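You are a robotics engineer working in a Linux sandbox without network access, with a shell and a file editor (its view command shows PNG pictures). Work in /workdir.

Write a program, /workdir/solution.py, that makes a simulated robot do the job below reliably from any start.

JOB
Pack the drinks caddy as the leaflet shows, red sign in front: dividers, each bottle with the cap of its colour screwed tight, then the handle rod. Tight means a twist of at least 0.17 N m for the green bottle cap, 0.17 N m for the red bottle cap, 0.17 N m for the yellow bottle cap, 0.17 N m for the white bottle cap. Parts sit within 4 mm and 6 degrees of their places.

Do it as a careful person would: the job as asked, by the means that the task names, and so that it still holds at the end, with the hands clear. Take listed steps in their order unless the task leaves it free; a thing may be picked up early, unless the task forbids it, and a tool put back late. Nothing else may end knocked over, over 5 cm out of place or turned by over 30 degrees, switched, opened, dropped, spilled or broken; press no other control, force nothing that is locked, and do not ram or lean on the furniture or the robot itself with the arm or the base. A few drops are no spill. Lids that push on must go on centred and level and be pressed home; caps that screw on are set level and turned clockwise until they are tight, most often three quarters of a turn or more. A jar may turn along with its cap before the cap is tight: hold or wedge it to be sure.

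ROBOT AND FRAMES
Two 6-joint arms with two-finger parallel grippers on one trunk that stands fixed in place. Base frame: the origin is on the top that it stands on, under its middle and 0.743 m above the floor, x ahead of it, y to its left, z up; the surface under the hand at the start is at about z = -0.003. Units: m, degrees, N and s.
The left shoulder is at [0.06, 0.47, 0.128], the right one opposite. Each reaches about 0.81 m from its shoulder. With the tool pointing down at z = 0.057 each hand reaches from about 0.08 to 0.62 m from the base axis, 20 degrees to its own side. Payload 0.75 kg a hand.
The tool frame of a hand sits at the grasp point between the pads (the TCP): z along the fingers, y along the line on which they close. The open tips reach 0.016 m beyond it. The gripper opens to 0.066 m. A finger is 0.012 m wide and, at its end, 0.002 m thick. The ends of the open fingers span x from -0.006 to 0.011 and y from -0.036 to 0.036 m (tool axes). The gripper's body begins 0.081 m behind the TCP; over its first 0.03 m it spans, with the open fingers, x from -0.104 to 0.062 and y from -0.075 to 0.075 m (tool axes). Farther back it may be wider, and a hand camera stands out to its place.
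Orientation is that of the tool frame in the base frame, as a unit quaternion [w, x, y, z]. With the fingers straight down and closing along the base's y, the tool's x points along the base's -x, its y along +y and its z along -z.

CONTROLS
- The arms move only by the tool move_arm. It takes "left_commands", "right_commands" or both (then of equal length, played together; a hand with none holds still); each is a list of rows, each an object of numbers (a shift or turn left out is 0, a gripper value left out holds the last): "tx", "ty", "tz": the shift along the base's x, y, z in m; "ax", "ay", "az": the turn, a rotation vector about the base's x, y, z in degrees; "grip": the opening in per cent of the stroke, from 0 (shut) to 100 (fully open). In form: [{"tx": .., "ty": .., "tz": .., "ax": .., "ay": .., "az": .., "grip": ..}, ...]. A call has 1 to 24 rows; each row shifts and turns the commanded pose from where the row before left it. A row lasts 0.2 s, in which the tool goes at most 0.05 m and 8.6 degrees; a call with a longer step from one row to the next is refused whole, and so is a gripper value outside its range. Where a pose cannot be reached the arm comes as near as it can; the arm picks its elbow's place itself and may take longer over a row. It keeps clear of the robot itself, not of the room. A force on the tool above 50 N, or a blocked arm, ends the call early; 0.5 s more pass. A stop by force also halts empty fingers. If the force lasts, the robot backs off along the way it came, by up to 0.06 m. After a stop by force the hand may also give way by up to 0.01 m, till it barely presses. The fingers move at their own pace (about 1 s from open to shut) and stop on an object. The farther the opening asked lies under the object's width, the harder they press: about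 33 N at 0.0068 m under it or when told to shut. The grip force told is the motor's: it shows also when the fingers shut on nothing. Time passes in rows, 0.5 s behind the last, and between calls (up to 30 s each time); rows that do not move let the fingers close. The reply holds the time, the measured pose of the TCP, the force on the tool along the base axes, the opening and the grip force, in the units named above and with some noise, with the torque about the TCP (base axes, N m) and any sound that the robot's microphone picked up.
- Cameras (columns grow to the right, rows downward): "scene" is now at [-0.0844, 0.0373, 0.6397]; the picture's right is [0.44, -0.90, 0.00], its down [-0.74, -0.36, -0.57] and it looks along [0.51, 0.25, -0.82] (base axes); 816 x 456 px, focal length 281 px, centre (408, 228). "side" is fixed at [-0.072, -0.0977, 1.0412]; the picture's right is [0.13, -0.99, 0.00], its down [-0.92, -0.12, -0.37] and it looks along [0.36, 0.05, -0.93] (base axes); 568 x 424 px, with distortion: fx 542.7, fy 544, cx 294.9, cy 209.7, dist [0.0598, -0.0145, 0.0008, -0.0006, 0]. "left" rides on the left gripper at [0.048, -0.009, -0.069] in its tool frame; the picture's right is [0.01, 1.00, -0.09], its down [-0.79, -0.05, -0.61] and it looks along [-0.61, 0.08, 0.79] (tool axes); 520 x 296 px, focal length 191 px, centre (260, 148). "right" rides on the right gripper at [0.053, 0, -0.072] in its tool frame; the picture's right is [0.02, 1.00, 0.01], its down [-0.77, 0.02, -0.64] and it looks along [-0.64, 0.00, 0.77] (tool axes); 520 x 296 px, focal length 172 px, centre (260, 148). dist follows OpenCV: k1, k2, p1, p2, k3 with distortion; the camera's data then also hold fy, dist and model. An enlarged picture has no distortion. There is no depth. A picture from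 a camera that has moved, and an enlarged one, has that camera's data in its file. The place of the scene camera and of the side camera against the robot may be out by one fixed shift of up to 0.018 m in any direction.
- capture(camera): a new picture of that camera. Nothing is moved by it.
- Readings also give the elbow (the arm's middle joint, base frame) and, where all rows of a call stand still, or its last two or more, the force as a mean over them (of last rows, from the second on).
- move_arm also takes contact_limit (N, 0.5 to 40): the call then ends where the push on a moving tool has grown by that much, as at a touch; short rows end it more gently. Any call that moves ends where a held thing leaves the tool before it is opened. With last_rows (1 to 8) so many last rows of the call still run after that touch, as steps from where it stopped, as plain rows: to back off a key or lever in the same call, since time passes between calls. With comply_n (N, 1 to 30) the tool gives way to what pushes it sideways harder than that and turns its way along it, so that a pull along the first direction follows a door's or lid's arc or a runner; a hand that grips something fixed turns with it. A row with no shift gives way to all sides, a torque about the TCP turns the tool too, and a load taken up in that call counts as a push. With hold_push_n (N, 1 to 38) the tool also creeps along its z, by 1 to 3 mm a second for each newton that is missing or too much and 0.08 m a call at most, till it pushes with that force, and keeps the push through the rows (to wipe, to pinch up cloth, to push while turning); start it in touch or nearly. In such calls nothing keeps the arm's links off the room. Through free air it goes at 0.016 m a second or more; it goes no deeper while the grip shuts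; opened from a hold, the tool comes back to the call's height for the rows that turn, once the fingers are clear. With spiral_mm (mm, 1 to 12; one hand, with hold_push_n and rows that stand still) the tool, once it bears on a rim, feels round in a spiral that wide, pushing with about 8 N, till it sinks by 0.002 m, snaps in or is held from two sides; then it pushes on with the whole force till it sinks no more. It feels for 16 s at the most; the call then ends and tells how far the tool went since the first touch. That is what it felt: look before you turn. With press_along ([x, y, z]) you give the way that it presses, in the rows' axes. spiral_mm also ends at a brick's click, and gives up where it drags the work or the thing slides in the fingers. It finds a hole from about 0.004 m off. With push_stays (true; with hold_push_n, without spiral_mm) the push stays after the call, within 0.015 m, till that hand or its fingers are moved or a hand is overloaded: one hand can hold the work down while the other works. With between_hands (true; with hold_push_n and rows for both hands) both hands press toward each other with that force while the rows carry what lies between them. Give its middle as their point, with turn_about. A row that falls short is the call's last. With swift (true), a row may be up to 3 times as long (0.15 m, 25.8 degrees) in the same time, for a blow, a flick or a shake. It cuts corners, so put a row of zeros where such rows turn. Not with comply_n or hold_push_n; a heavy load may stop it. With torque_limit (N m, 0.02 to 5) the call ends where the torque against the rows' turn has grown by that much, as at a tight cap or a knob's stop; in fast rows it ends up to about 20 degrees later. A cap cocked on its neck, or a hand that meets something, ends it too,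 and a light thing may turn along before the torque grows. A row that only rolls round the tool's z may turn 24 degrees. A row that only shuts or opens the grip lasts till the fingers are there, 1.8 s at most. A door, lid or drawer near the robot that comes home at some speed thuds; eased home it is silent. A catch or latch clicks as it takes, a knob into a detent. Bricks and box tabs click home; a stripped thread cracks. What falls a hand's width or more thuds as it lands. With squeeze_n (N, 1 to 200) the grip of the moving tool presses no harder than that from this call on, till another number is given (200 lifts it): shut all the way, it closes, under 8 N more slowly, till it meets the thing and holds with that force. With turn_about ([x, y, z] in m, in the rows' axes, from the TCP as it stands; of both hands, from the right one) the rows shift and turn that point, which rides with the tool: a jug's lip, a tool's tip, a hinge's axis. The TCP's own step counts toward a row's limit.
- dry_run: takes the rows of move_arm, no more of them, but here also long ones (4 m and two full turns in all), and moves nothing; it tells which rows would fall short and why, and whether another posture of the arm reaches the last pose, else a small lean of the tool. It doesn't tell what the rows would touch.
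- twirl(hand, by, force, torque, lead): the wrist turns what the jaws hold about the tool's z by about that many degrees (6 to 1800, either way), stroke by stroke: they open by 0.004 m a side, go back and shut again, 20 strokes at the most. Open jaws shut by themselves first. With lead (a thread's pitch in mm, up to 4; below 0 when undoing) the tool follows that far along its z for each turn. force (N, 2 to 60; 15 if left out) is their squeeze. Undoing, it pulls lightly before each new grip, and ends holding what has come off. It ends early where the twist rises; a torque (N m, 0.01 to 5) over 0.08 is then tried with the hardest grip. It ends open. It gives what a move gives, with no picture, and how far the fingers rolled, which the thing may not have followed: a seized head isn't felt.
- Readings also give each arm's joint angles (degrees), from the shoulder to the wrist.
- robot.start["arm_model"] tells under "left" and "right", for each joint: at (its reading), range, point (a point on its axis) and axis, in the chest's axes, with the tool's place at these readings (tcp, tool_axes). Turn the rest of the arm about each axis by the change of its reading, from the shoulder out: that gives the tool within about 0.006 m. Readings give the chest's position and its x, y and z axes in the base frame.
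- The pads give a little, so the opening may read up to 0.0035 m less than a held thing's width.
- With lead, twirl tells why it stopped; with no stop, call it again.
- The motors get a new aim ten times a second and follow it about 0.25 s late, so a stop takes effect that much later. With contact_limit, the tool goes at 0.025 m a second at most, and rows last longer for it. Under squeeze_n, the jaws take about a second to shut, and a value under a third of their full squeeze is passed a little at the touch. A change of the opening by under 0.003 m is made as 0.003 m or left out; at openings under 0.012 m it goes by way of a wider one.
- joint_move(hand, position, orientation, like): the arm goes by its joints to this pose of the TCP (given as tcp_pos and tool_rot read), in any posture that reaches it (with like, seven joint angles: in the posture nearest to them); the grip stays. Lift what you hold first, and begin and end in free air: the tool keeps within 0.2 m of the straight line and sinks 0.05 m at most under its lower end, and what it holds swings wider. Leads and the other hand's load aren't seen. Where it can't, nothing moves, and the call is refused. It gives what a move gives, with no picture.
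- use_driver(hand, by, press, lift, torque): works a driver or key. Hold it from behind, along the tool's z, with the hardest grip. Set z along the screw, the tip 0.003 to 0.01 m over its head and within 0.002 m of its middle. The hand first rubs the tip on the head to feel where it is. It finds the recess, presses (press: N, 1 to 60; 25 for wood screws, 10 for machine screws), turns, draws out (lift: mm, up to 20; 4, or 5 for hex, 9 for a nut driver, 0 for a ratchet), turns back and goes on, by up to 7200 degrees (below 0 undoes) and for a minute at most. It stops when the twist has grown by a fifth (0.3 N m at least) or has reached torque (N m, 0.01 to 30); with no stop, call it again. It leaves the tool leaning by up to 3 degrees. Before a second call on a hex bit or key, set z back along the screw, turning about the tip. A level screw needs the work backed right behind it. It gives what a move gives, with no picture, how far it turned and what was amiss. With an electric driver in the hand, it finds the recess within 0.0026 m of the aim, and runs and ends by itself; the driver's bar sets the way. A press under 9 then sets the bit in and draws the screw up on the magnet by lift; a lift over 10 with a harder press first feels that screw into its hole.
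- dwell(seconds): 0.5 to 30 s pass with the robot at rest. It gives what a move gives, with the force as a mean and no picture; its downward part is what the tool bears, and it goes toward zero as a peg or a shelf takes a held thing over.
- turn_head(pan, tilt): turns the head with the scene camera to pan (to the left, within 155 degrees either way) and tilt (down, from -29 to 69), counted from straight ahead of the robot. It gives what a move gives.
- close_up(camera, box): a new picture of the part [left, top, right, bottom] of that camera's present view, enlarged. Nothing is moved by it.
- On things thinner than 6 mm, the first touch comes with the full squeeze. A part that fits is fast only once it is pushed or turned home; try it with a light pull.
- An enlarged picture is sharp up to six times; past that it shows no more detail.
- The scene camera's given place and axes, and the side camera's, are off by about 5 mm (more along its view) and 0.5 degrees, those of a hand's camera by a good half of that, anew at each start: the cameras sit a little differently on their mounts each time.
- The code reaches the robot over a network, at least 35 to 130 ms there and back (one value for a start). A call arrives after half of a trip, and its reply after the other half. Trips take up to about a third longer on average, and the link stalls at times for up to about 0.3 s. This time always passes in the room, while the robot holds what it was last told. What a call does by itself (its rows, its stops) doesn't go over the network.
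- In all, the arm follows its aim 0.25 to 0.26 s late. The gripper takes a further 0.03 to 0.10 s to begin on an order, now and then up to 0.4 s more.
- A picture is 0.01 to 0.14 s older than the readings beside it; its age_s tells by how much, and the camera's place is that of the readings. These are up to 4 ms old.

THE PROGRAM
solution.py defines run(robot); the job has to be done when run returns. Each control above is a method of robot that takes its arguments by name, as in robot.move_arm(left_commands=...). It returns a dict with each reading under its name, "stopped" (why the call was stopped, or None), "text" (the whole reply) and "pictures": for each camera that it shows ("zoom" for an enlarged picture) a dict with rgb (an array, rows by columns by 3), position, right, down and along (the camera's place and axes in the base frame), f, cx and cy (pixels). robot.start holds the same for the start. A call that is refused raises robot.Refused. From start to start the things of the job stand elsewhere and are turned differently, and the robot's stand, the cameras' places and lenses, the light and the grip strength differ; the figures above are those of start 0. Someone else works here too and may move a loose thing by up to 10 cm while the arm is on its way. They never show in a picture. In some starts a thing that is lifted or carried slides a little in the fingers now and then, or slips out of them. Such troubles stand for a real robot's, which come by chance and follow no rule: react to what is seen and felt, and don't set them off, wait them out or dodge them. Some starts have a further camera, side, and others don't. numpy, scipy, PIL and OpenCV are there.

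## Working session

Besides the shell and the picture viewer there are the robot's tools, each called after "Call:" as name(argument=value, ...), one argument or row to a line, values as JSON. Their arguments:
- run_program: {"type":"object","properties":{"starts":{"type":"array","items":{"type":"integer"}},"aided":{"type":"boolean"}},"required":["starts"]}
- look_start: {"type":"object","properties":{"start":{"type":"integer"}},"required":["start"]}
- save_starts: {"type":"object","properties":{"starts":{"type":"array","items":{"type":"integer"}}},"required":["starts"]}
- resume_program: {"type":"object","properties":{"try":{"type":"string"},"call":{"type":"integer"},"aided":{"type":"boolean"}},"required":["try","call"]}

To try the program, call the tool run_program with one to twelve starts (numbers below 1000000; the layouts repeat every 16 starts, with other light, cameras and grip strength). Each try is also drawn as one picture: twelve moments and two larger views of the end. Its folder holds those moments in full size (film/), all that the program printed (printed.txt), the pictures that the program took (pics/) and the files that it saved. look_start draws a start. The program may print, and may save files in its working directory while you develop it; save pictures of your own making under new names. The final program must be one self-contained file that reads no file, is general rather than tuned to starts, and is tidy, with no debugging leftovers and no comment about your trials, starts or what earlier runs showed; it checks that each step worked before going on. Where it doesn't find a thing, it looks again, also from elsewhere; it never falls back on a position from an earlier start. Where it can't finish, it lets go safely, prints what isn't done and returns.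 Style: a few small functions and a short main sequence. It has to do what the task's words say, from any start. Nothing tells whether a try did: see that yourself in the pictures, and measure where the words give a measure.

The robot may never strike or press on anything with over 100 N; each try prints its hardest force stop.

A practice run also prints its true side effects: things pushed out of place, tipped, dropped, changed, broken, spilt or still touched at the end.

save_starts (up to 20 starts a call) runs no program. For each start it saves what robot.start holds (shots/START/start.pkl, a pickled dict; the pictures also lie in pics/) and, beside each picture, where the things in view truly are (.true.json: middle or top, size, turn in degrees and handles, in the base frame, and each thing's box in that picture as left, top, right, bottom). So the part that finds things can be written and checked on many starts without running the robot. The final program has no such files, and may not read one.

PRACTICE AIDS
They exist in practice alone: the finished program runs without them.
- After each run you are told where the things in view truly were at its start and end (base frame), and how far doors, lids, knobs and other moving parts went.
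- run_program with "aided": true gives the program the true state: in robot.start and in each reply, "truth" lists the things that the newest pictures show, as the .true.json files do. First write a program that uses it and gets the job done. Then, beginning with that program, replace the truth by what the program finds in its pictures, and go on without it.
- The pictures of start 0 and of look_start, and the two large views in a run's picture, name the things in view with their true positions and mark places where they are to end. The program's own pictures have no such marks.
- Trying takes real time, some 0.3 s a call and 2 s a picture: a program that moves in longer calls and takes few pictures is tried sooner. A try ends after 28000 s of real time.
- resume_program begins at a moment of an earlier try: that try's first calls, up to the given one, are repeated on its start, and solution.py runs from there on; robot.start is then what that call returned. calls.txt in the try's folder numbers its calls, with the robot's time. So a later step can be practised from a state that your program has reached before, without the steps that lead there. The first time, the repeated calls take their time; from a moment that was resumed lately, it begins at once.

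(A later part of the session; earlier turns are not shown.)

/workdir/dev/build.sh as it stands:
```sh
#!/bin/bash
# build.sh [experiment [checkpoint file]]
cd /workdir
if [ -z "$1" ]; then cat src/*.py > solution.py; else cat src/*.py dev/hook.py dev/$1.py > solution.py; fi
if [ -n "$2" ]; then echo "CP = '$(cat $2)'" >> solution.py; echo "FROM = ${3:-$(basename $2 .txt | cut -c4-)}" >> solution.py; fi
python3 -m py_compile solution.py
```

```bash
cd /workdir && wc -l src/* && dev/build.sh e10 && (OMP_NUM_THREADS=1 python3 dev/mock.py 1 > w/mock1.txt 2>&1 & OMP_NUM_THREADS=1 python3 dev/mock.py 13 > w/mock13.txt 2>&1; wait; tail -3 w/mock1.txt w/mock13.txt)
```

```text
  111 src/a_geometry.py
  194 src/b_shapes.py
  231 src/c_vision.py
  217 src/d_arm.py
  180 src/e_finding.py
   97 src/f_planning.py
  344 src/g_handling.py
  408 src/h_job.py
 1782 totaltail: option used in invalid context -- 3
```

```bash
cd /workdir && cat src/e_finding.py && cat src/h_job.py
```

```text
# ---------------------------------------------------------------- finding the parts

ZONE = ((-0.1, 0.6), (-0.39, 0.45))
LEAFLET_LEAN = 0.4
IN_SIGHT = np.array([(0.1, -0.2, 0), (0.1, 0.42, 0), (0.35, -0.36, 0), (0.56, -0.22, 0.15), (0.52, 0.42, 0.05)])
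CLOSE_BY = grid((-0.1, 0.25), (-0.39, 0.39), (0,))
TINTS = {"caddy": (0.14, 0.23), "long divider": (0.13, 0.21), "short divider": (0.24, 0.27), "rod": (0.11, 0.27),
         "green cap": (-0.48, 0.43), "red cap": (0.83, 0), "yellow cap": (0.13, 0.88), "white cap": (0, -0.04),
         "green bottle": (-0.06, 0.52), "red bottle": (0.9, -0.27), "yellow bottle": (0.25, 0.9),
         "white bottle": (0.01, -0.02)}
KINDS = {"caddy": CADDY, "bottle": BOTTLE, "cap": CAP, "long divider": LONG, "short divider": SHORT, "rod": ROD}
YAW_STEP = {BOTTLE: 15, CAP: 180}
REST_HEIGHT = {CADDY: 0, BOTTLE: 5 * MM, ROD: 25 * MM}
FALLEN = {BOTTLE: ((19, 90, 0), (24, 90, 90), (45, 62, 0), (49, 62, 90), (61, 35, 0), (64, 35, 90)),  # middle's height, tilt, roll
          ROD: ((-10, 0, 0), (-18, 0, 0)), **dict.fromkeys((LONG, SHORT), ((2, 90, 0), (9, 102, 0), (12, 72, 0), (25, 45, 0)))}


def freedom(body, slide, sink, turn):
    """Standard deviations of the pose of a body at rest."""
    tilt = turn if body.fallen() else min(turn, 3) if body.shape is ROD else 0.1
    return [slide, slide, sink, tilt, tilt, turn * (body.shape is not CAP)]


def tint_error(tints, name, palest=0.7):
    """How far tints are from a part's own, which may look paler or deeper."""
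    own = np.array(TINTS[name])
    return norm(tints - np.clip(tints @ own / (own @ own), palest, 1.6)[..., None] * own, axis=-1)


def coloured_points(shape):
    """Where a shape shows its colour: a bottle does on its shoulder."""
    return shape.skin[abs(shape.skin[:, 2] - 94) < 8] if shape is BOTTLE else shape.skin


def colour_of(view, body, others):
    return view.tint(body.world(coloured_points(body.shape)), [body, *others])


def wrong_colour(rig, view, part):
    """Whether another part of the same shape is seen in its place."""
    tint = colour_of(view, part, rig.known())
    errors = {other: tint_error(tint, other.name, 0.35) for other in rig.parts.values() if other.shape is part.shape}
    return errors[part] > min(errors.values()) + 0.15


def postures(part, fallen):
    """The ways in which a part may rest on the origin, each as its poses all round."""
    return [[pose(R=rot(0, 0, yaw)) for yaw in range(0, 180, YAW_STEP.get(part.shape, 5))],
            *([part.at((0, 0, height), rot(0, 0, yaw) @ rot(tilt, 0, 0) @ rot(0, 0, roll)) @ part.at(-part.shape.middle)
               for yaw in range(0, 360, 8)] for height, tilt, roll in FALLEN.get(part.shape, ()) if fallen)]


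def proposals(view, part, poses, height, others, count):
    """Bodies in those poses, anywhere in the zone, where the picture has the part's edges and colour."""
    shape, scale, tile, rows = part.shape, part.scale, 0.14, []
    colour = np.exp(-0.5 * (tint_error(view.tints(), part.name) / (0.06 + 0.08 * norm(TINTS[part.name]))) ** 2)
    skin = np.random.default_rng(0).choice(coloured_points(shape), 40)
    offsets = grid(*[np.arange(-tile / 2, tile / 2, 5 * MM)] * 2, (0, ))
    motions = motions_of(Placed(np.eye(4)), np.c_[offsets / MM, 0 * offsets])
    for middle in grid(*(np.arange(low + tile / 2, high + tile / 3, tile) for low, high in ZONE), (height,)):
        for n, T in enumerate(poses):
            trial = Body("", shape, pose(middle) @ T, scale)
            coloured = view.sample(colour[None], 0, trial.world(skin), motions)
            near = np.flatnonzero(coloured > 0.15)
            if len(near):
                scores = Outline(view, [trial], count=100, border=-1000).scores(motions[near], view.closeness(3))
                scores = scores + 0.3 * np.minimum(coloured[near], 0.6)
                rows += [(scores[k], *(middle + offsets[near[k]]), n) for k in peaks(scores, offsets[near], 0.025, 5)]
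    rows, found = np.reshape(rows, (-1, 5)), []
    looks = np.array([[*np.outer(T[:3, 0], T[:3, 0]).flat, *T[:3, 2]] for T in poses])
    for place in rows[peaks(rows[:, 0], rows[:, 1:4], 0.02, 8 * count), 1:4]:
        here = rows[norm(rows[:, 1:4] - place, axis=1) < 0.012]
        best = here[peaks(here[:, 0], looks[np.int32(here[:, 4])], 0.64, 4 if shape is BOTTLE else 1)]
        found.append([Body("", shape, pose(row[1:4]) @ poses[int(row[4])], scale) for row in best])
    found = [bodies for bodies in found if in_sight(view, bodies[0], others) > 0.5 and not overlaps(bodies[0], others, 6)]
    return sum(found[:count], [])


def overlaps(body, others, depth=2.3):
    """Whether it lies within another body. Thin parts stand well apart."""
    points = body.world(np.vstack([body.shape.skin, body.shape.corners.mean(0)]))
    return any(other.shape.distance(other.local(points)) < (3 if {body.shape, other.shape} == {LONG, SHORT} else -depth)
               for other in others)


def in_sight(view, body, others):
    """The share of a body's outline that is in the picture and behind nothing else."""
    shape, eye = body.shape, body.local(view.T[:3, 3])
    return len(view.edges(body, others)) / max(np.sum(~shape.hides(eye, shape.points[shape.outline(eye)])), 1)


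def merit(view, body, others):
    """How much a body at its pose looks like the part that it is named for."""
    share = fit([view], [body], {body: freedom(body, 2, 1, 2)}, others, (1.5, 1))[body]
    return share * min(1, 0.5 + in_sight(view, body, others)) - tint_error(colour_of(view, body, others), body.name)


def oddness(rig, body):
    """What speaks against a place: it is behind the work, a close look has not shown the part there, or a bottle leans."""
    disproved = any(norm(body.T[:3, 3] - place) < 0.02 for place in rig.parts[body.name].disproved)
    leaning = body.shape is BOTTLE and 0.25 < body.T[2, 2] < 0.99
    return 2 * max((body.bounds() @ (1, 0, -LEAFLET_LEAN)).max() - rig.back, 0) + 0.3 * disproved + 0.06 * leaning


def locate(rig, view, wanted, least):
    """Search a picture for parts of one shape, and tell them by colour. The first one found gives the scale."""
    shape, first = wanted[0].shape, not rig.known()
    others = [other for other in rig.known() if not any(other.rides(part) for part in wanted)]
    height = rig.table + REST_HEIGHT.get(shape, 8 * MM)
    trials = [Body(part.name, shape, body.T, part.scale * size)
              for part in wanted for fallen, poses in enumerate(postures(part, rig.retries))
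              for body in proposals(view, part, poses, height, others, rig.retries + (2 if fallen else 4))
              for size in ((0.94, 1, 1.06) if first else (1,))]
    for body in trials * (2 if shape is CADDY else 1):
        search(body, freedom(body, 3, 2, 5), [view], [body], others)
        fit([view], [body], {body: freedom(body, 3, 2, 4)}, others, scale_sd=0.03 * first)
    for _ in wanted:
        merits = {body: merit(view, body, others) - oddness(rig, body) for body in trials if not overlaps(body, others)}
        best = max(merits, key=merits.get, default=None)
        if not best or merits[best] < least:
            return False
        part = rig.parts[best.name]
        part.carrier, part.T, part.scale, part.known = None, best.T, best.scale, True
        others, trials = [*others, part], [body for body in trials if body.name != best.name]
    return True


def face_sign(view, caddy):
    """Turn the caddy's frame so that its -y wall is the one with the red sign."""
    if caddy.local(view.T[:3, 3])[1] > 0:
        caddy.T = nudged(caddy.T, turn=(0, 0, 180))
    red_green, green_blue = view.tint(caddy.world(grid(span(36, 6), (-57.3,), range(15, 42, 4))), [caddy])
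    if red_green - green_blue < 0.08:
        caddy.T = nudged(caddy.T, turn=(0, 0, 180))


def find_missing(rig, view, least):
    for shape in KINDS.values():
        missing = [part for part in rig.parts.values() if part.shape is shape and not part.known]
        if missing and (shape is CADDY or rig.caddy.known):
            for part in missing:
                part.scale = rig.caddy.scale
            locate(rig, view, missing, least)
            if shape is CADDY and rig.caddy.known:
                face_sign(view, rig.caddy)
            if shape is BOTTLE and len(missing) == 4 and len(rig.known()) > 3:
                rig.back = max(part.T[0, 3] for part in rig.known()) + 0.05


def find_caddy(rig):
    """Find the caddy and what it holds, also if it was moved: by the head camera, or by a hand's that has stood still."""
    def sighting(arm, margin, widths):
        caddy.T = start
        view = rig.view(caddy.bounds(margin), arm)
        return match(caddy, freedom(caddy, 5, 0.2, 2.5), [view], rig.packed(), rig.known(), widths) - 0.08 * bool(arm), caddy.T

    caddy, start, still = rig.caddy, rig.caddy.T, [arm for arm in rig.arms if arm.doubt()[0] < 1]
    for arm in rig.arms:
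        arm.seen = np.eye(4)
    for margin, widths in ((30, (1, 2)), (130, (4, 8, 10))):
        share, caddy.T = max((sighting(arm, margin, widths) for arm in (None, *still)), key=lambda s: s[0])
        if share > 0.45:
            return
    caddy.T, view = start, rig.view(IN_SIGHT)
    if not locate(rig, view, [caddy], 0.33):
        raise Trouble("the caddy cannot be found")
    face_sign(view, caddy)


def recheck(rig, shape):
    """See by the head camera whether any loose part of a shape has been moved."""
    loose = [part for part in rig.known() if part.shape is shape and not part.carrier]
    view = loose and rig.view(IN_SIGHT)
    for part in loose:
        twin, others = Body(part.name, shape, part.T, part.scale), [other for other in rig.known() if other is not part]
        search(twin, freedom(twin, 3, 2, 5), [view], [twin], others)
        if in_sight(view, twin, others) > 0.3 and merit(view, twin, others) < 0.3:
            locate(rig, view, [part], 0.5)


# ---------------------------------------------------------------- the job

CELLS = {"green": (-30.5, -26.3), "red": (30.5, -26.3), "yellow": (-30.5, 26.3), "white": (30.5, 26.3)}
FREE_SPOTS = ((0.3, -0.25), (0.06, 0.15))
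OFFER = pose((0.29, 0.12, 0.16), rot(45, 0, 0))
CAP_WIDTH, CAP_LOOSE, CAP_HOME = 35.0, 115.5, 109.0
SNUG, TIGHT, UNWEDGE = 0.14, 0.32, 11
STUCK = [pose((0, 0, z * MM)) for z in range(9, 30, 5)]


def in_caddy(rig, point, yaw=0):
    return Placed(rig.caddy.at(point, rot(0, 0, yaw)), rig.caddy)


def above(place, height, yaw=0):
    return Placed(nudged(place.seat, (0, 0, height), (0, 0, yaw)), place.carrier)


def cell(rig, bottle, yaw=0):
    return in_caddy(rig, (*CELLS[bottle.name.split()[0]], FLOOR), yaw)


def prepare(rig):
    for arm in rig.arms:
        rig.calibrate(arm)
        arm.move(raised(arm.T, 0.04))
        park(rig, arm)
    for rig.retries, aim in enumerate(((8, 56), (0, 62), (14, 60))):
        rig.aim_head(*aim)
        find_missing(rig, rig.view(IN_SIGHT), 0.5)
        if rig.caddy.known:
            break
    else:
        survey(rig, [rig.caddy])
    gauge(rig)
    with suppress(Trouble):
        survey(rig, rig.parts.values())
    rig.back = max(part.T[0, 3] for part in rig.known()) + 0.05


def astray(caddy, distance, angle):
    shift, turn = gap(caddy.T, CADDY_SPOT)
    return bool(caddy.carrier) or norm(shift[:2]) > distance * MM or norm(turn) > angle


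def turn_to_front(rig, caddy):
    """Stand the caddy where both arms reach it, with its sign to the robot. With bottles in it, it is slid."""
    if not astray(caddy, 10, 3):
        return
    spot, height = Placed(raised(CADDY_SPOT, rig.table)), 40 * (len(rig.packed()) < 4)
    grasps = [(grasp(caddy, (x, 0, HOLE_Z - 11), azimuth, 0), 0) for x in (-POST_X, POST_X) for azimuth in (-90, 90)]
    arms = sorted((arm for arm in rig.arms if arm.load in (None, caddy)), key=lambda arm: -choose(rig, [arm], caddy, grasps, [spot], 23)[0])
    arm, _ = pick(rig, arms, caddy, grasps, [spot], 9)
    for axes in ((0, 0, 1), (1, 1, 1)):
        arm.reach(nudged(arm.T, gap(caddy.T, raised(spot.T, height * MM))[0] * axes), 0.012)
    arm.move(holding(arm, spot, height))
    advance(rig, arm, spot, 15, -6)
    release(arm, wider=26)
    caddy.T = spot.T
    park(rig, arm)
    find_caddy(rig)
    face_sign(rig.view(caddy.bounds(60)), caddy)
    if astray(caddy, 15, 5):
        raise Trouble("the caddy does not face the front")


def hand_over(rig, divider, grasps, places):
    """The left hand takes a fallen divider between its slot and one end, and holds its top edge out to the right hand."""
    giver, end, slot = rig.left, divider.shape.corners[:, 0].max(), 39 if divider.shape is LONG else 17
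    holds = [(grasp(divider, (e * (end + 3) / 2, 0, slot), azimuth, tilt) @ pose((0, 0, -4 * MM)), 0)
             for e in (-1, 1) for azimuth in (-90, 90) for tilt in (-90, 90)]
    _, offer = pick(rig, [giver], divider, holds, [Placed(OFFER @ pose(R=rot(0, 0, yaw))) for yaw in (0, 180)], end - 3, 6)
    lift(rig, giver)
    travel(rig, giver, holding(giver, offer))
    look(rig, giver, rig.caddy, 80, witness=True)
    side = np.sign(divider.local(giver.T[:3, 3])[0])
    pick(rig, [rig.right], divider, [(hold, bonus) for hold, bonus in grasps
                                     if side * apply(hold, PINCH)[0] < -0.015 and side * hold[0, 2] > -0.3], places, 5, 13)
    giver.load, rig.right.origin = None, free_spots(rig)[0]
    release(giver, wider=4)
    park(rig, giver)


def insert_divider(rig, divider):
    """The long divider only just fits between the posts: it comes in at an angle and is turned there."""
    long = divider.shape is LONG
    places = [in_caddy(rig, (0, 0, FLOOR + 24 * long), yaw + 90 * (not long)) for yaw in (0, 180)]
    grasps = [(grasp(divider, (x, 0, DIVIDER_TOP - 9), azimuth, tilt), -(0.003 if long else 0.01) * abs(x) - 0.002 * abs(tilt))
              for x in (-30, -24, -18, -13, 13, 18, 24, 30) for azimuth in (0, 180) for tilt in range(-36, 37, 4)]
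    if divider.fallen() and (held_width(rig, divider) > 20 if divider.carrier else choose(rig, rig.arms, divider, grasps, places, 19)[0] < 0.2):
        hand_over(rig, divider, grasps, places)
    arm, place = pick(rig, rig.arms, divider, grasps, places, 5)
    lift(rig, arm)
    mouth = above(place, RIB_TOP * divider.scale * MM - place.seat[2, 3])
    turns = {e: [holding(arm, above(mouth, 0, yaw * e), 40) for yaw in (45, 30, 15)] for e in (-1, 1)}
    side = max(turns, key=lambda e: min(*clearances(rig, turns[e][0], 5, divider), *(50 * arm.slack(T) for T in turns[e])))
    bring(rig, arm, above(mouth, 0, 45 * side * long), 44)
    for yaw, short in ((30, 38), (21, 32), (12, 26), (3, 21)) if long else ():
        advance(rig, arm, above(mouth, 0, yaw * side), short)
    enter(rig, arm, mouth, asides=(0, 0, 0.7, -0.7, 0, 1.3, -1.3, 0))
    if seat(rig, arm, place, 10, (4, 6, 8) if long else (4, 36, 40)) > 8:
        divider.aliases = STUCK
    divider.height = place.seat[2, 3] = FLOOR * divider.scale * MM
    divider.T = place.T
    if any(offset(rig, arm, divider, place) > (4, 4, 5)):
        raise Trouble(f"the {divider.name} is not down in its slots")


def free_spots(rig, posture=np.eye(4)):
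    return [Placed(pose((*spot, rig.table), rot(0, 0, yaw)) @ posture) for spot in FREE_SPOTS for yaw in range(0, 360, 30)]


def put_aside(rig, bottle, grasps, spots, widths):
    arm, spot = pick(rig, rig.arms[::-1], bottle, grasps, spots, widths)
    lift(rig, arm)
    set_down(rig, arm, spot)
    bottle.T = spot.T


def stand_up(rig, bottle):
    """Stand a fallen bottle up. If its neck points the wrong way for that, it is first laid down neck outward."""
    grasps = [(grasp(bottle, (0, 0, 68), azimuth, side * tilt), 0)
              for azimuth in range(0, 360, 90) for side in (-1, 1) for tilt in range(45, 121, 6)]
    if not bottle.carrier and choose(rig, rig.arms, bottle, grasps, free_spots(rig), STROKE - 4)[0] < 0.3:
        corners = bottle.bounds()
        lying = nudged(bottle.T, -np.r_[corners.mean(0)[:2], corners[:, 2].min()])
        outward = [spot for spot in free_spots(rig, lying) if spot.T[1, 2] * np.sign(spot.T[1, 3]) > 0.7]
        put_aside(rig, bottle, grasps, outward, BOTTLE_WIDTHS)
    put_aside(rig, bottle, grasps, free_spots(rig), BOTTLE_WIDTHS)


def insert_bottle(rig, bottle):
    """A bottle is taken by its neck, clear of the collar. If the wrist cannot turn it to fit its cell, it is stood aside first."""
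    places = [cell(rig, bottle, yaw) for yaw in (0, 180)]
    grasps = [(grasp(bottle, (0, 0, 122 + 0.07 * abs(tilt)), azimuth, tilt), -0.004 * abs(tilt))
              for azimuth in range(0, 360, 15) for tilt in (-45, -30, -15, 0, 15, 30)]
    if bottle.fallen() or held_width(rig, bottle) > NECK_WIDTH + 6:
        stand_up(rig, bottle)
    if not bottle.carrier and choose(rig, [rig.right], bottle, grasps, places, 40)[0] < 0.5:
        put_aside(rig, bottle, grasps, free_spots(rig), NECK_WIDTH)
    arm, place = pick(rig, rig.arms[::-1], bottle, grasps, places, NECK_WIDTH)
    recheck(rig, BOTTLE)
    lift(rig, arm)
    mouth = above(place, DIVIDER_TOP * bottle.scale * MM)
    bring(rig, arm, mouth, 30)
    enter(rig, arm, mouth)
    seat(rig, arm, place, 8)
    if any(offset(rig, arm, bottle, place) > (8, 6, 20)):
        raise Trouble(f"the {bottle.name} is not down in its cell")


def set_on(rig, cap):
    """Set a cap level on its bottle. One that cannot be made out there, time and again, is looked for elsewhere."""
    bottle = rig.parts[cap.name.replace("cap", "bottle")]
    if cap.carrier is bottle and rig.retries > 2:
        cap.carrier, cap.known = None, False
        survey(rig, [cap])
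    places = [Placed(bottle.at((0, 0, CAP_LOOSE), rot(0, 0, yaw)), bottle) for yaw in range(0, 360, 15)]
    grasps = [(grasp(cap, (0, 0, 13), azimuth, tilt), -0.006 * abs(tilt))
              for azimuth in range(0, 360, 30) for tilt in (-30, -15, 0, 15, 30)]
    arm, place = pick(rig, rig.arms, cap, grasps, places, CAP_WIDTH)
    lift(rig, arm)
    bring(rig, arm, place, 44)
    enter(rig, arm, above(place, (NECK_TOP - CAP_LOOSE) * cap.scale * MM), 4.5)
    seat(rig, arm, place, 8, (4, 4, 5))
    if any(offset(rig, arm, cap, place) > (6, 7, 90)):
        raise Trouble(f"the {cap.name} does not sit on its bottle")
    bottle.T, cap.seat[:2, 3] = nudged(bottle.T, gap(bottle.T, cap.T)[0] * (1, 1, 0)), 0


def twist_grasps(arm, bottle):
    """Grasps of a bottle by its cap, in the middle of the turn that the caddy's post and the wrist's range leave to the hand."""
    azimuth = -30 * np.sign(bottle.seat[0, 3] * bottle.seat[1, 3]) - heading(bottle.seat)
    holds = [grasp(bottle, (0, 0, CAP_HOME + 16), azimuth + half, 0) @ pose((1.5 * MM, 0, 0)) for half in (0, 180)]
    return [(hold, 0.15) for hold in holds if abs(arm.joints(bottle.T @ hold)[3]) < 150]


def stroke(arm, cap, twists):
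    """Turn a cap clockwise by 40 degrees at most, noting the twists, and let go. Returns whether it is tight.

    A twist that lasts once the fingers are open comes from something that the hand has met.
    Under a tight cap the bottle has wedged itself in its cell, and is turned back.
    """
    turned, tight, opening = 0, False, CAP_WIDTH * cap.scale + 7
    clasp(arm, cap, CAP_WIDTH)
    while turned < 40 and not tight:
        step = min(2.5 if max(twists[-4:]) > SNUG or max(twists[-16:]) > 1.5 * SNUG else 10, 40 - turned)
        twists.append(arm.roll(step))
        turned += step
        tight = twists[-1] > TIGHT - 0.03 and np.mean([arm.roll(0) for _ in range(3)]) > TIGHT
    arm.grip(opening)
    if tight and arm.roll(0) < TIGHT / 2:
        clasp(arm, cap, CAP_WIDTH)
        if arm.roll(-UNWEDGE) > -SNUG:
            return True
        turned -= UNWEDGE
        arm.grip(opening)
    arm.roll(-turned)
    return False


def leave_bottle(rig, arm):
    """Let go of a bottle in its cell. If it comes along, it is taken down again."""
    low = arm.T
    for _ in range(3):
        release(arm, rig.caddy, 12)
        if not clings(arm):
            return
        arm.feed(low)
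    raise Trouble("the bottle clings to a finger")


@contextmanager
def braced(rig):
    """The left hand holds the caddy by a post. It comes in level, with its wrist bent up, to leave room above."""
    arm, caddy = rig.left, rig.caddy
    hold = grasp(caddy, (-POST_X - 2.5, 0, 92), 0, -80)
    gate = raised(along(caddy.T @ hold, -0.09), 0.04)
    for other in rig.arms:
        park(rig, other)
    try:
        arm.swing(gate, -55)
        reach_round(rig, [arm], caddy, [(hold, 0)], [caddy], 48)
        clasp(arm, caddy, 31)
        arm.bracing = True
        yield
    finally:
        arm.bracing = False
        release(arm)
        arm.reach(gate)
        arm.swing(lookout(rig, arm), 80)
        park(rig, arm)


def screw_tight(rig, cap):
    """Stroke by stroke, the hand is kept upright and eased over the middle of the cell."""
    arm, bottle, twists = rig.right, cap.carrier, [0]
    with braced(rig):
        _, hold, _ = reach_round(rig, [arm], bottle, twist_grasps(arm, bottle), [bottle], CAP_WIDTH * cap.scale + 9)
        to_middle = gap(bottle.T, cell(rig, bottle).T)[0] * (1, 1, 0)
        arm.roll(-20)
        for n in range(32):
            goal = nudged(bottle.T @ hold, capped(to_middle, 0.4 * n * MM), (0, 0, 20))
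            arm.settle(goal, 1.5)
            if norm(arm.miss(goal)[0]) > 12:
                raise Trouble(f"the hand does not stay over the {cap.name}")
            if stroke(arm, cap, twists):
                break
            cap.stand(max(cap.height - 0.33 * MM, CAP_HOME * cap.scale * MM))
        else:
            raise Trouble(f"the {cap.name} does not get tight")
        leave_bottle(rig, arm)
        bottle.T, cap.seat[:2, 3] = nudged(bottle.T, to_middle), 0
        behold(rig, arm, bottle, 35)


def straighten(rig, bottle):
    """Lift a bottle just off the floor to the middle of its cell. If it lands aside, the next aim makes up for that."""
    arm, place, aim = rig.right, cell(rig, bottle, 180 * round(heading(bottle.seat) / 180)), np.zeros(2)
    for n, tolerance in enumerate((2, 2.2, 2.5, 2.8, 3.2)):
        if inspect(rig, bottle, SEATED, rig.arms) < 0.3:
            raise Trouble(f"the {bottle.name} is not seen in its cell")
        if all(deviation(bottle, place) < (tolerance, 6, 1.5 * tolerance)):
            return
        aim += capped(0.5 * (place.seat - bottle.seat)[:2, 3], 1.5 * MM * bool(n))
        pick(rig, [arm], bottle, twist_grasps(arm, bottle), [bottle], CAP_WIDTH, 12)
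        try:
            align(rig, arm, Placed(nudged(place.seat, (*aim, (arm.origin.seat - place.seat)[2, 3] + 3 * MM)), rig.caddy))
        finally:
            leave_bottle(rig, arm)
    raise Trouble(f"the {bottle.name} stands askew")


def rod_grasps(rod, x):
    return [(grasp(rod, (x, 0, 1), 0, tilt), -0.01 * abs(tilt + 10)) for tilt in range(-30, 21, 10)]


def in_rings(rig, x):
    return in_caddy(rig, (x, 0, HOLE_Z + 0.5))


def ring_mouth(rig, x):
    return in_rings(rig, x - 4.5 - ROD_END)


def hang_in_ring(rig, rod):
    """Feed the rod through the left ring till it balances there. From the hand, a ring's rim looks like the rod's end."""
    mouth, place, grasps = ring_mouth(rig, -POST_X), in_rings(rig, -POST_X), rod_grasps(rod, -24)
    rod.aliases = ROD.aliases
    if not rod.carrier:
        roll = np.degrees(np.arcsin(rod.T[2, 1]))
        rod.T = max((rod.T @ pose(R=rot(-roll, 0, 0) @ rot(0, 0, yaw)) for yaw in (0, 180)),
                    key=lambda T: sum(ease(rig, rig.left, T @ hold, 28, rod) for hold, _ in grasps))
    arm, _ = pick(rig, [rig.left], rod, grasps, [place], 14)
    lift(rig, arm)
    bring(rig, arm, mouth, 40)
    try:
        enter(rig, arm, mouth)
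        rod.aliases = ()
        if not all(goes_in(rig, arm, place, short) for short in (62, 42, 21, 0)):
            raise Trouble("the rod sticks in its ring")
    except Trouble:
        withdraw(arm, mouth, 30)
        raise
    release(arm, rig.caddy, 24)


def thread_rod(rig, rod, place):
    """Take the hanging rod between the posts, and feed it through the other ring."""
    mouth = ring_mouth(rig, POST_X)
    arm, _ = pick(rig, rig.arms, rod, rod_grasps(rod, 33), [place], 14)
    try:
        advance(rig, arm, mouth, 28)
        enter(rig, arm, mouth)
        goes_in(rig, arm, place, 0)
    finally:
        release(arm, rig.caddy, 24)


def push_rod(rig, rod, place):
    """Push the rod along its rings with shut fingers, by the end that stands out more."""
    arm = rig.left if rod.seat[0, 3] < 0 else rig.right
    way, facing = arm.side * place.T[:3, 0], pose(R=rot(0, 0, 90 - 90 * arm.side))
    _, hold, _ = reach_round(rig, [arm], rod, [(facing @ hold, bonus) for hold, bonus in rod_grasps(rod, -ROD_END - 14)], [place], 0)
    for past in (2, 6.3 + 0.3 * rig.retries):
        behold(rig, arm, rig.caddy, 30, witness=True)
        arm.feed(nudged(place.T @ hold, past * MM * way), way, 3, 14)
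    arm.feed(place.T @ hold, -way, 8, 20)
    release(arm, wider=36)


def rod_centred(rig, rod):
    """Only the head camera sees both ends of the rod."""
    if inspect(rig, rod, [3, 0.5, 0.5, 0.1, 1.5, 1.5], aliases=ROD.aliases) < 0.4:
        rod.carrier, rod.known = None, False
        raise Trouble("the rod is not in its rings")
    return abs(rod.seat[0, 3]) < 2.5 * MM


def insert_rod(rig, rod):
    if rod.carrier is not rig.caddy:
        hang_in_ring(rig, rod)
    elif rod_centred(rig, rod):
        return
    in_both_rings = rod.seat[0, 3] > -18 * rod.scale * MM
    (push_rod if in_both_rings else thread_rod)(rig, rod, in_rings(rig, 0))
    if not rod_centred(rig, rod):
        raise Trouble("the rod is not centred")


STEPS = [(turn_to_front, "caddy"), (insert_divider, "long divider"), (insert_divider, "short divider"),
         *((step, f"{colour} {kind}") for step, kind in ((insert_bottle, "bottle"), (set_on, "cap"),
                                                         (screw_tight, "cap"), (straighten, "bottle")) for colour in CELLS),
         (insert_rod, "rod")]


def recover(rig):
    """Draw the hands back, with what they still hold, and find the caddy again."""
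    for arm in rig.arms:
        if arm.load and arm.opening < 1:
            arm.load.known = False
            release(arm)
        if arm.load:
            arm.reach(raised(arm.T, 0.02))
        elif not arm.wide_open():
            release(arm, wider=6)
            park(rig, arm)
    if rig.caddy.known and not rig.caddy.carrier:
        find_caddy(rig)


def attempt(rig, step, part, tries=8):
    rig.behind = CELLS.get(part.name.split()[0], (0, 0))[1] > 0 and step is not screw_tight
    for rig.retries in range(tries):
        try:
            if rig.retries:
                recover(rig)
            survey(rig, [rig.caddy, part])
            if astray(rig.caddy, 25, 10) and rig.rod.carrier is not rig.caddy:
                turn_to_front(rig, rig.caddy)
            return step(rig, part)
        except (Trouble, rig.robot.Refused) as trouble:
            print(f"Trouble: {trouble}.")
    raise Trouble(f"giving up on the {part.name}")


def clear_hands(rig):
    """Put back what is still held, and take both hands aside."""
    for arm in rig.arms:
        with suppress(Trouble, rig.robot.Refused):
            if arm.load:
                set_down(rig, arm, arm.origin)
            elif not arm.wide_open():
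                release(arm, wider=6)
            park(rig, arm)


def run(robot):
    rig, steps = Rig(robot), list(STEPS)
    try:
        prepare(rig)
        while steps:
            step, name = steps[0]
            attempt(rig, step, rig.parts[name])
            del steps[0]
    except (Trouble, robot.Refused) as trouble:
        print(f"Stopped: {trouble}. Not done:", ", ".join(f"{step.__name__.replace('_', ' ')} ({name})" for step, name in steps))
    clear_hands(rig)
```

```bash
cd /workdir && tail -n 3 w/mock1.txt; tail -n 3 w/mock13.txt; cat dev/build.sh; cat dev/cp.sh
```

```text
1 calls 1121 3 13 14 10 15 14 10 31 32 26 18 18 {} []
13 calls 1078 3 13 13 9 9 9 9 30 31 16 17 16 {('right', None, 'yellow cap'): (1.9, 680), ('right', None, 'white cap'): (3.2, 759), ('right', None, 'red cap'): (2.9, 919)} []
#!/bin/bash
# build.sh [experiment [checkpoint file]]
cd /workdir
if [ -z "$1" ]; then cat src/*.py > solution.py; else cat src/*.py dev/hook.py dev/$1.py > solution.py; fi
if [ -n "$2" ]; then echo "CP = '$(cat $2)'" >> solution.py; echo "FROM = ${3:-$(basename $2 .txt | cut -c4-)}" >> solution.py; fi
python3 -m py_compile solution.py
#!/bin/bash
# cp.sh RUN kNNN FROM TO
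cd /workdir; python3 -c "
import pickle;open('w/cp_99.txt','w').write(pickle.load(open('runs/$1/$2.pkl','rb'))['after'])"
dev/build.sh e10 w/cp_99.txt $3; echo "TO = $4" >> solution.py
```

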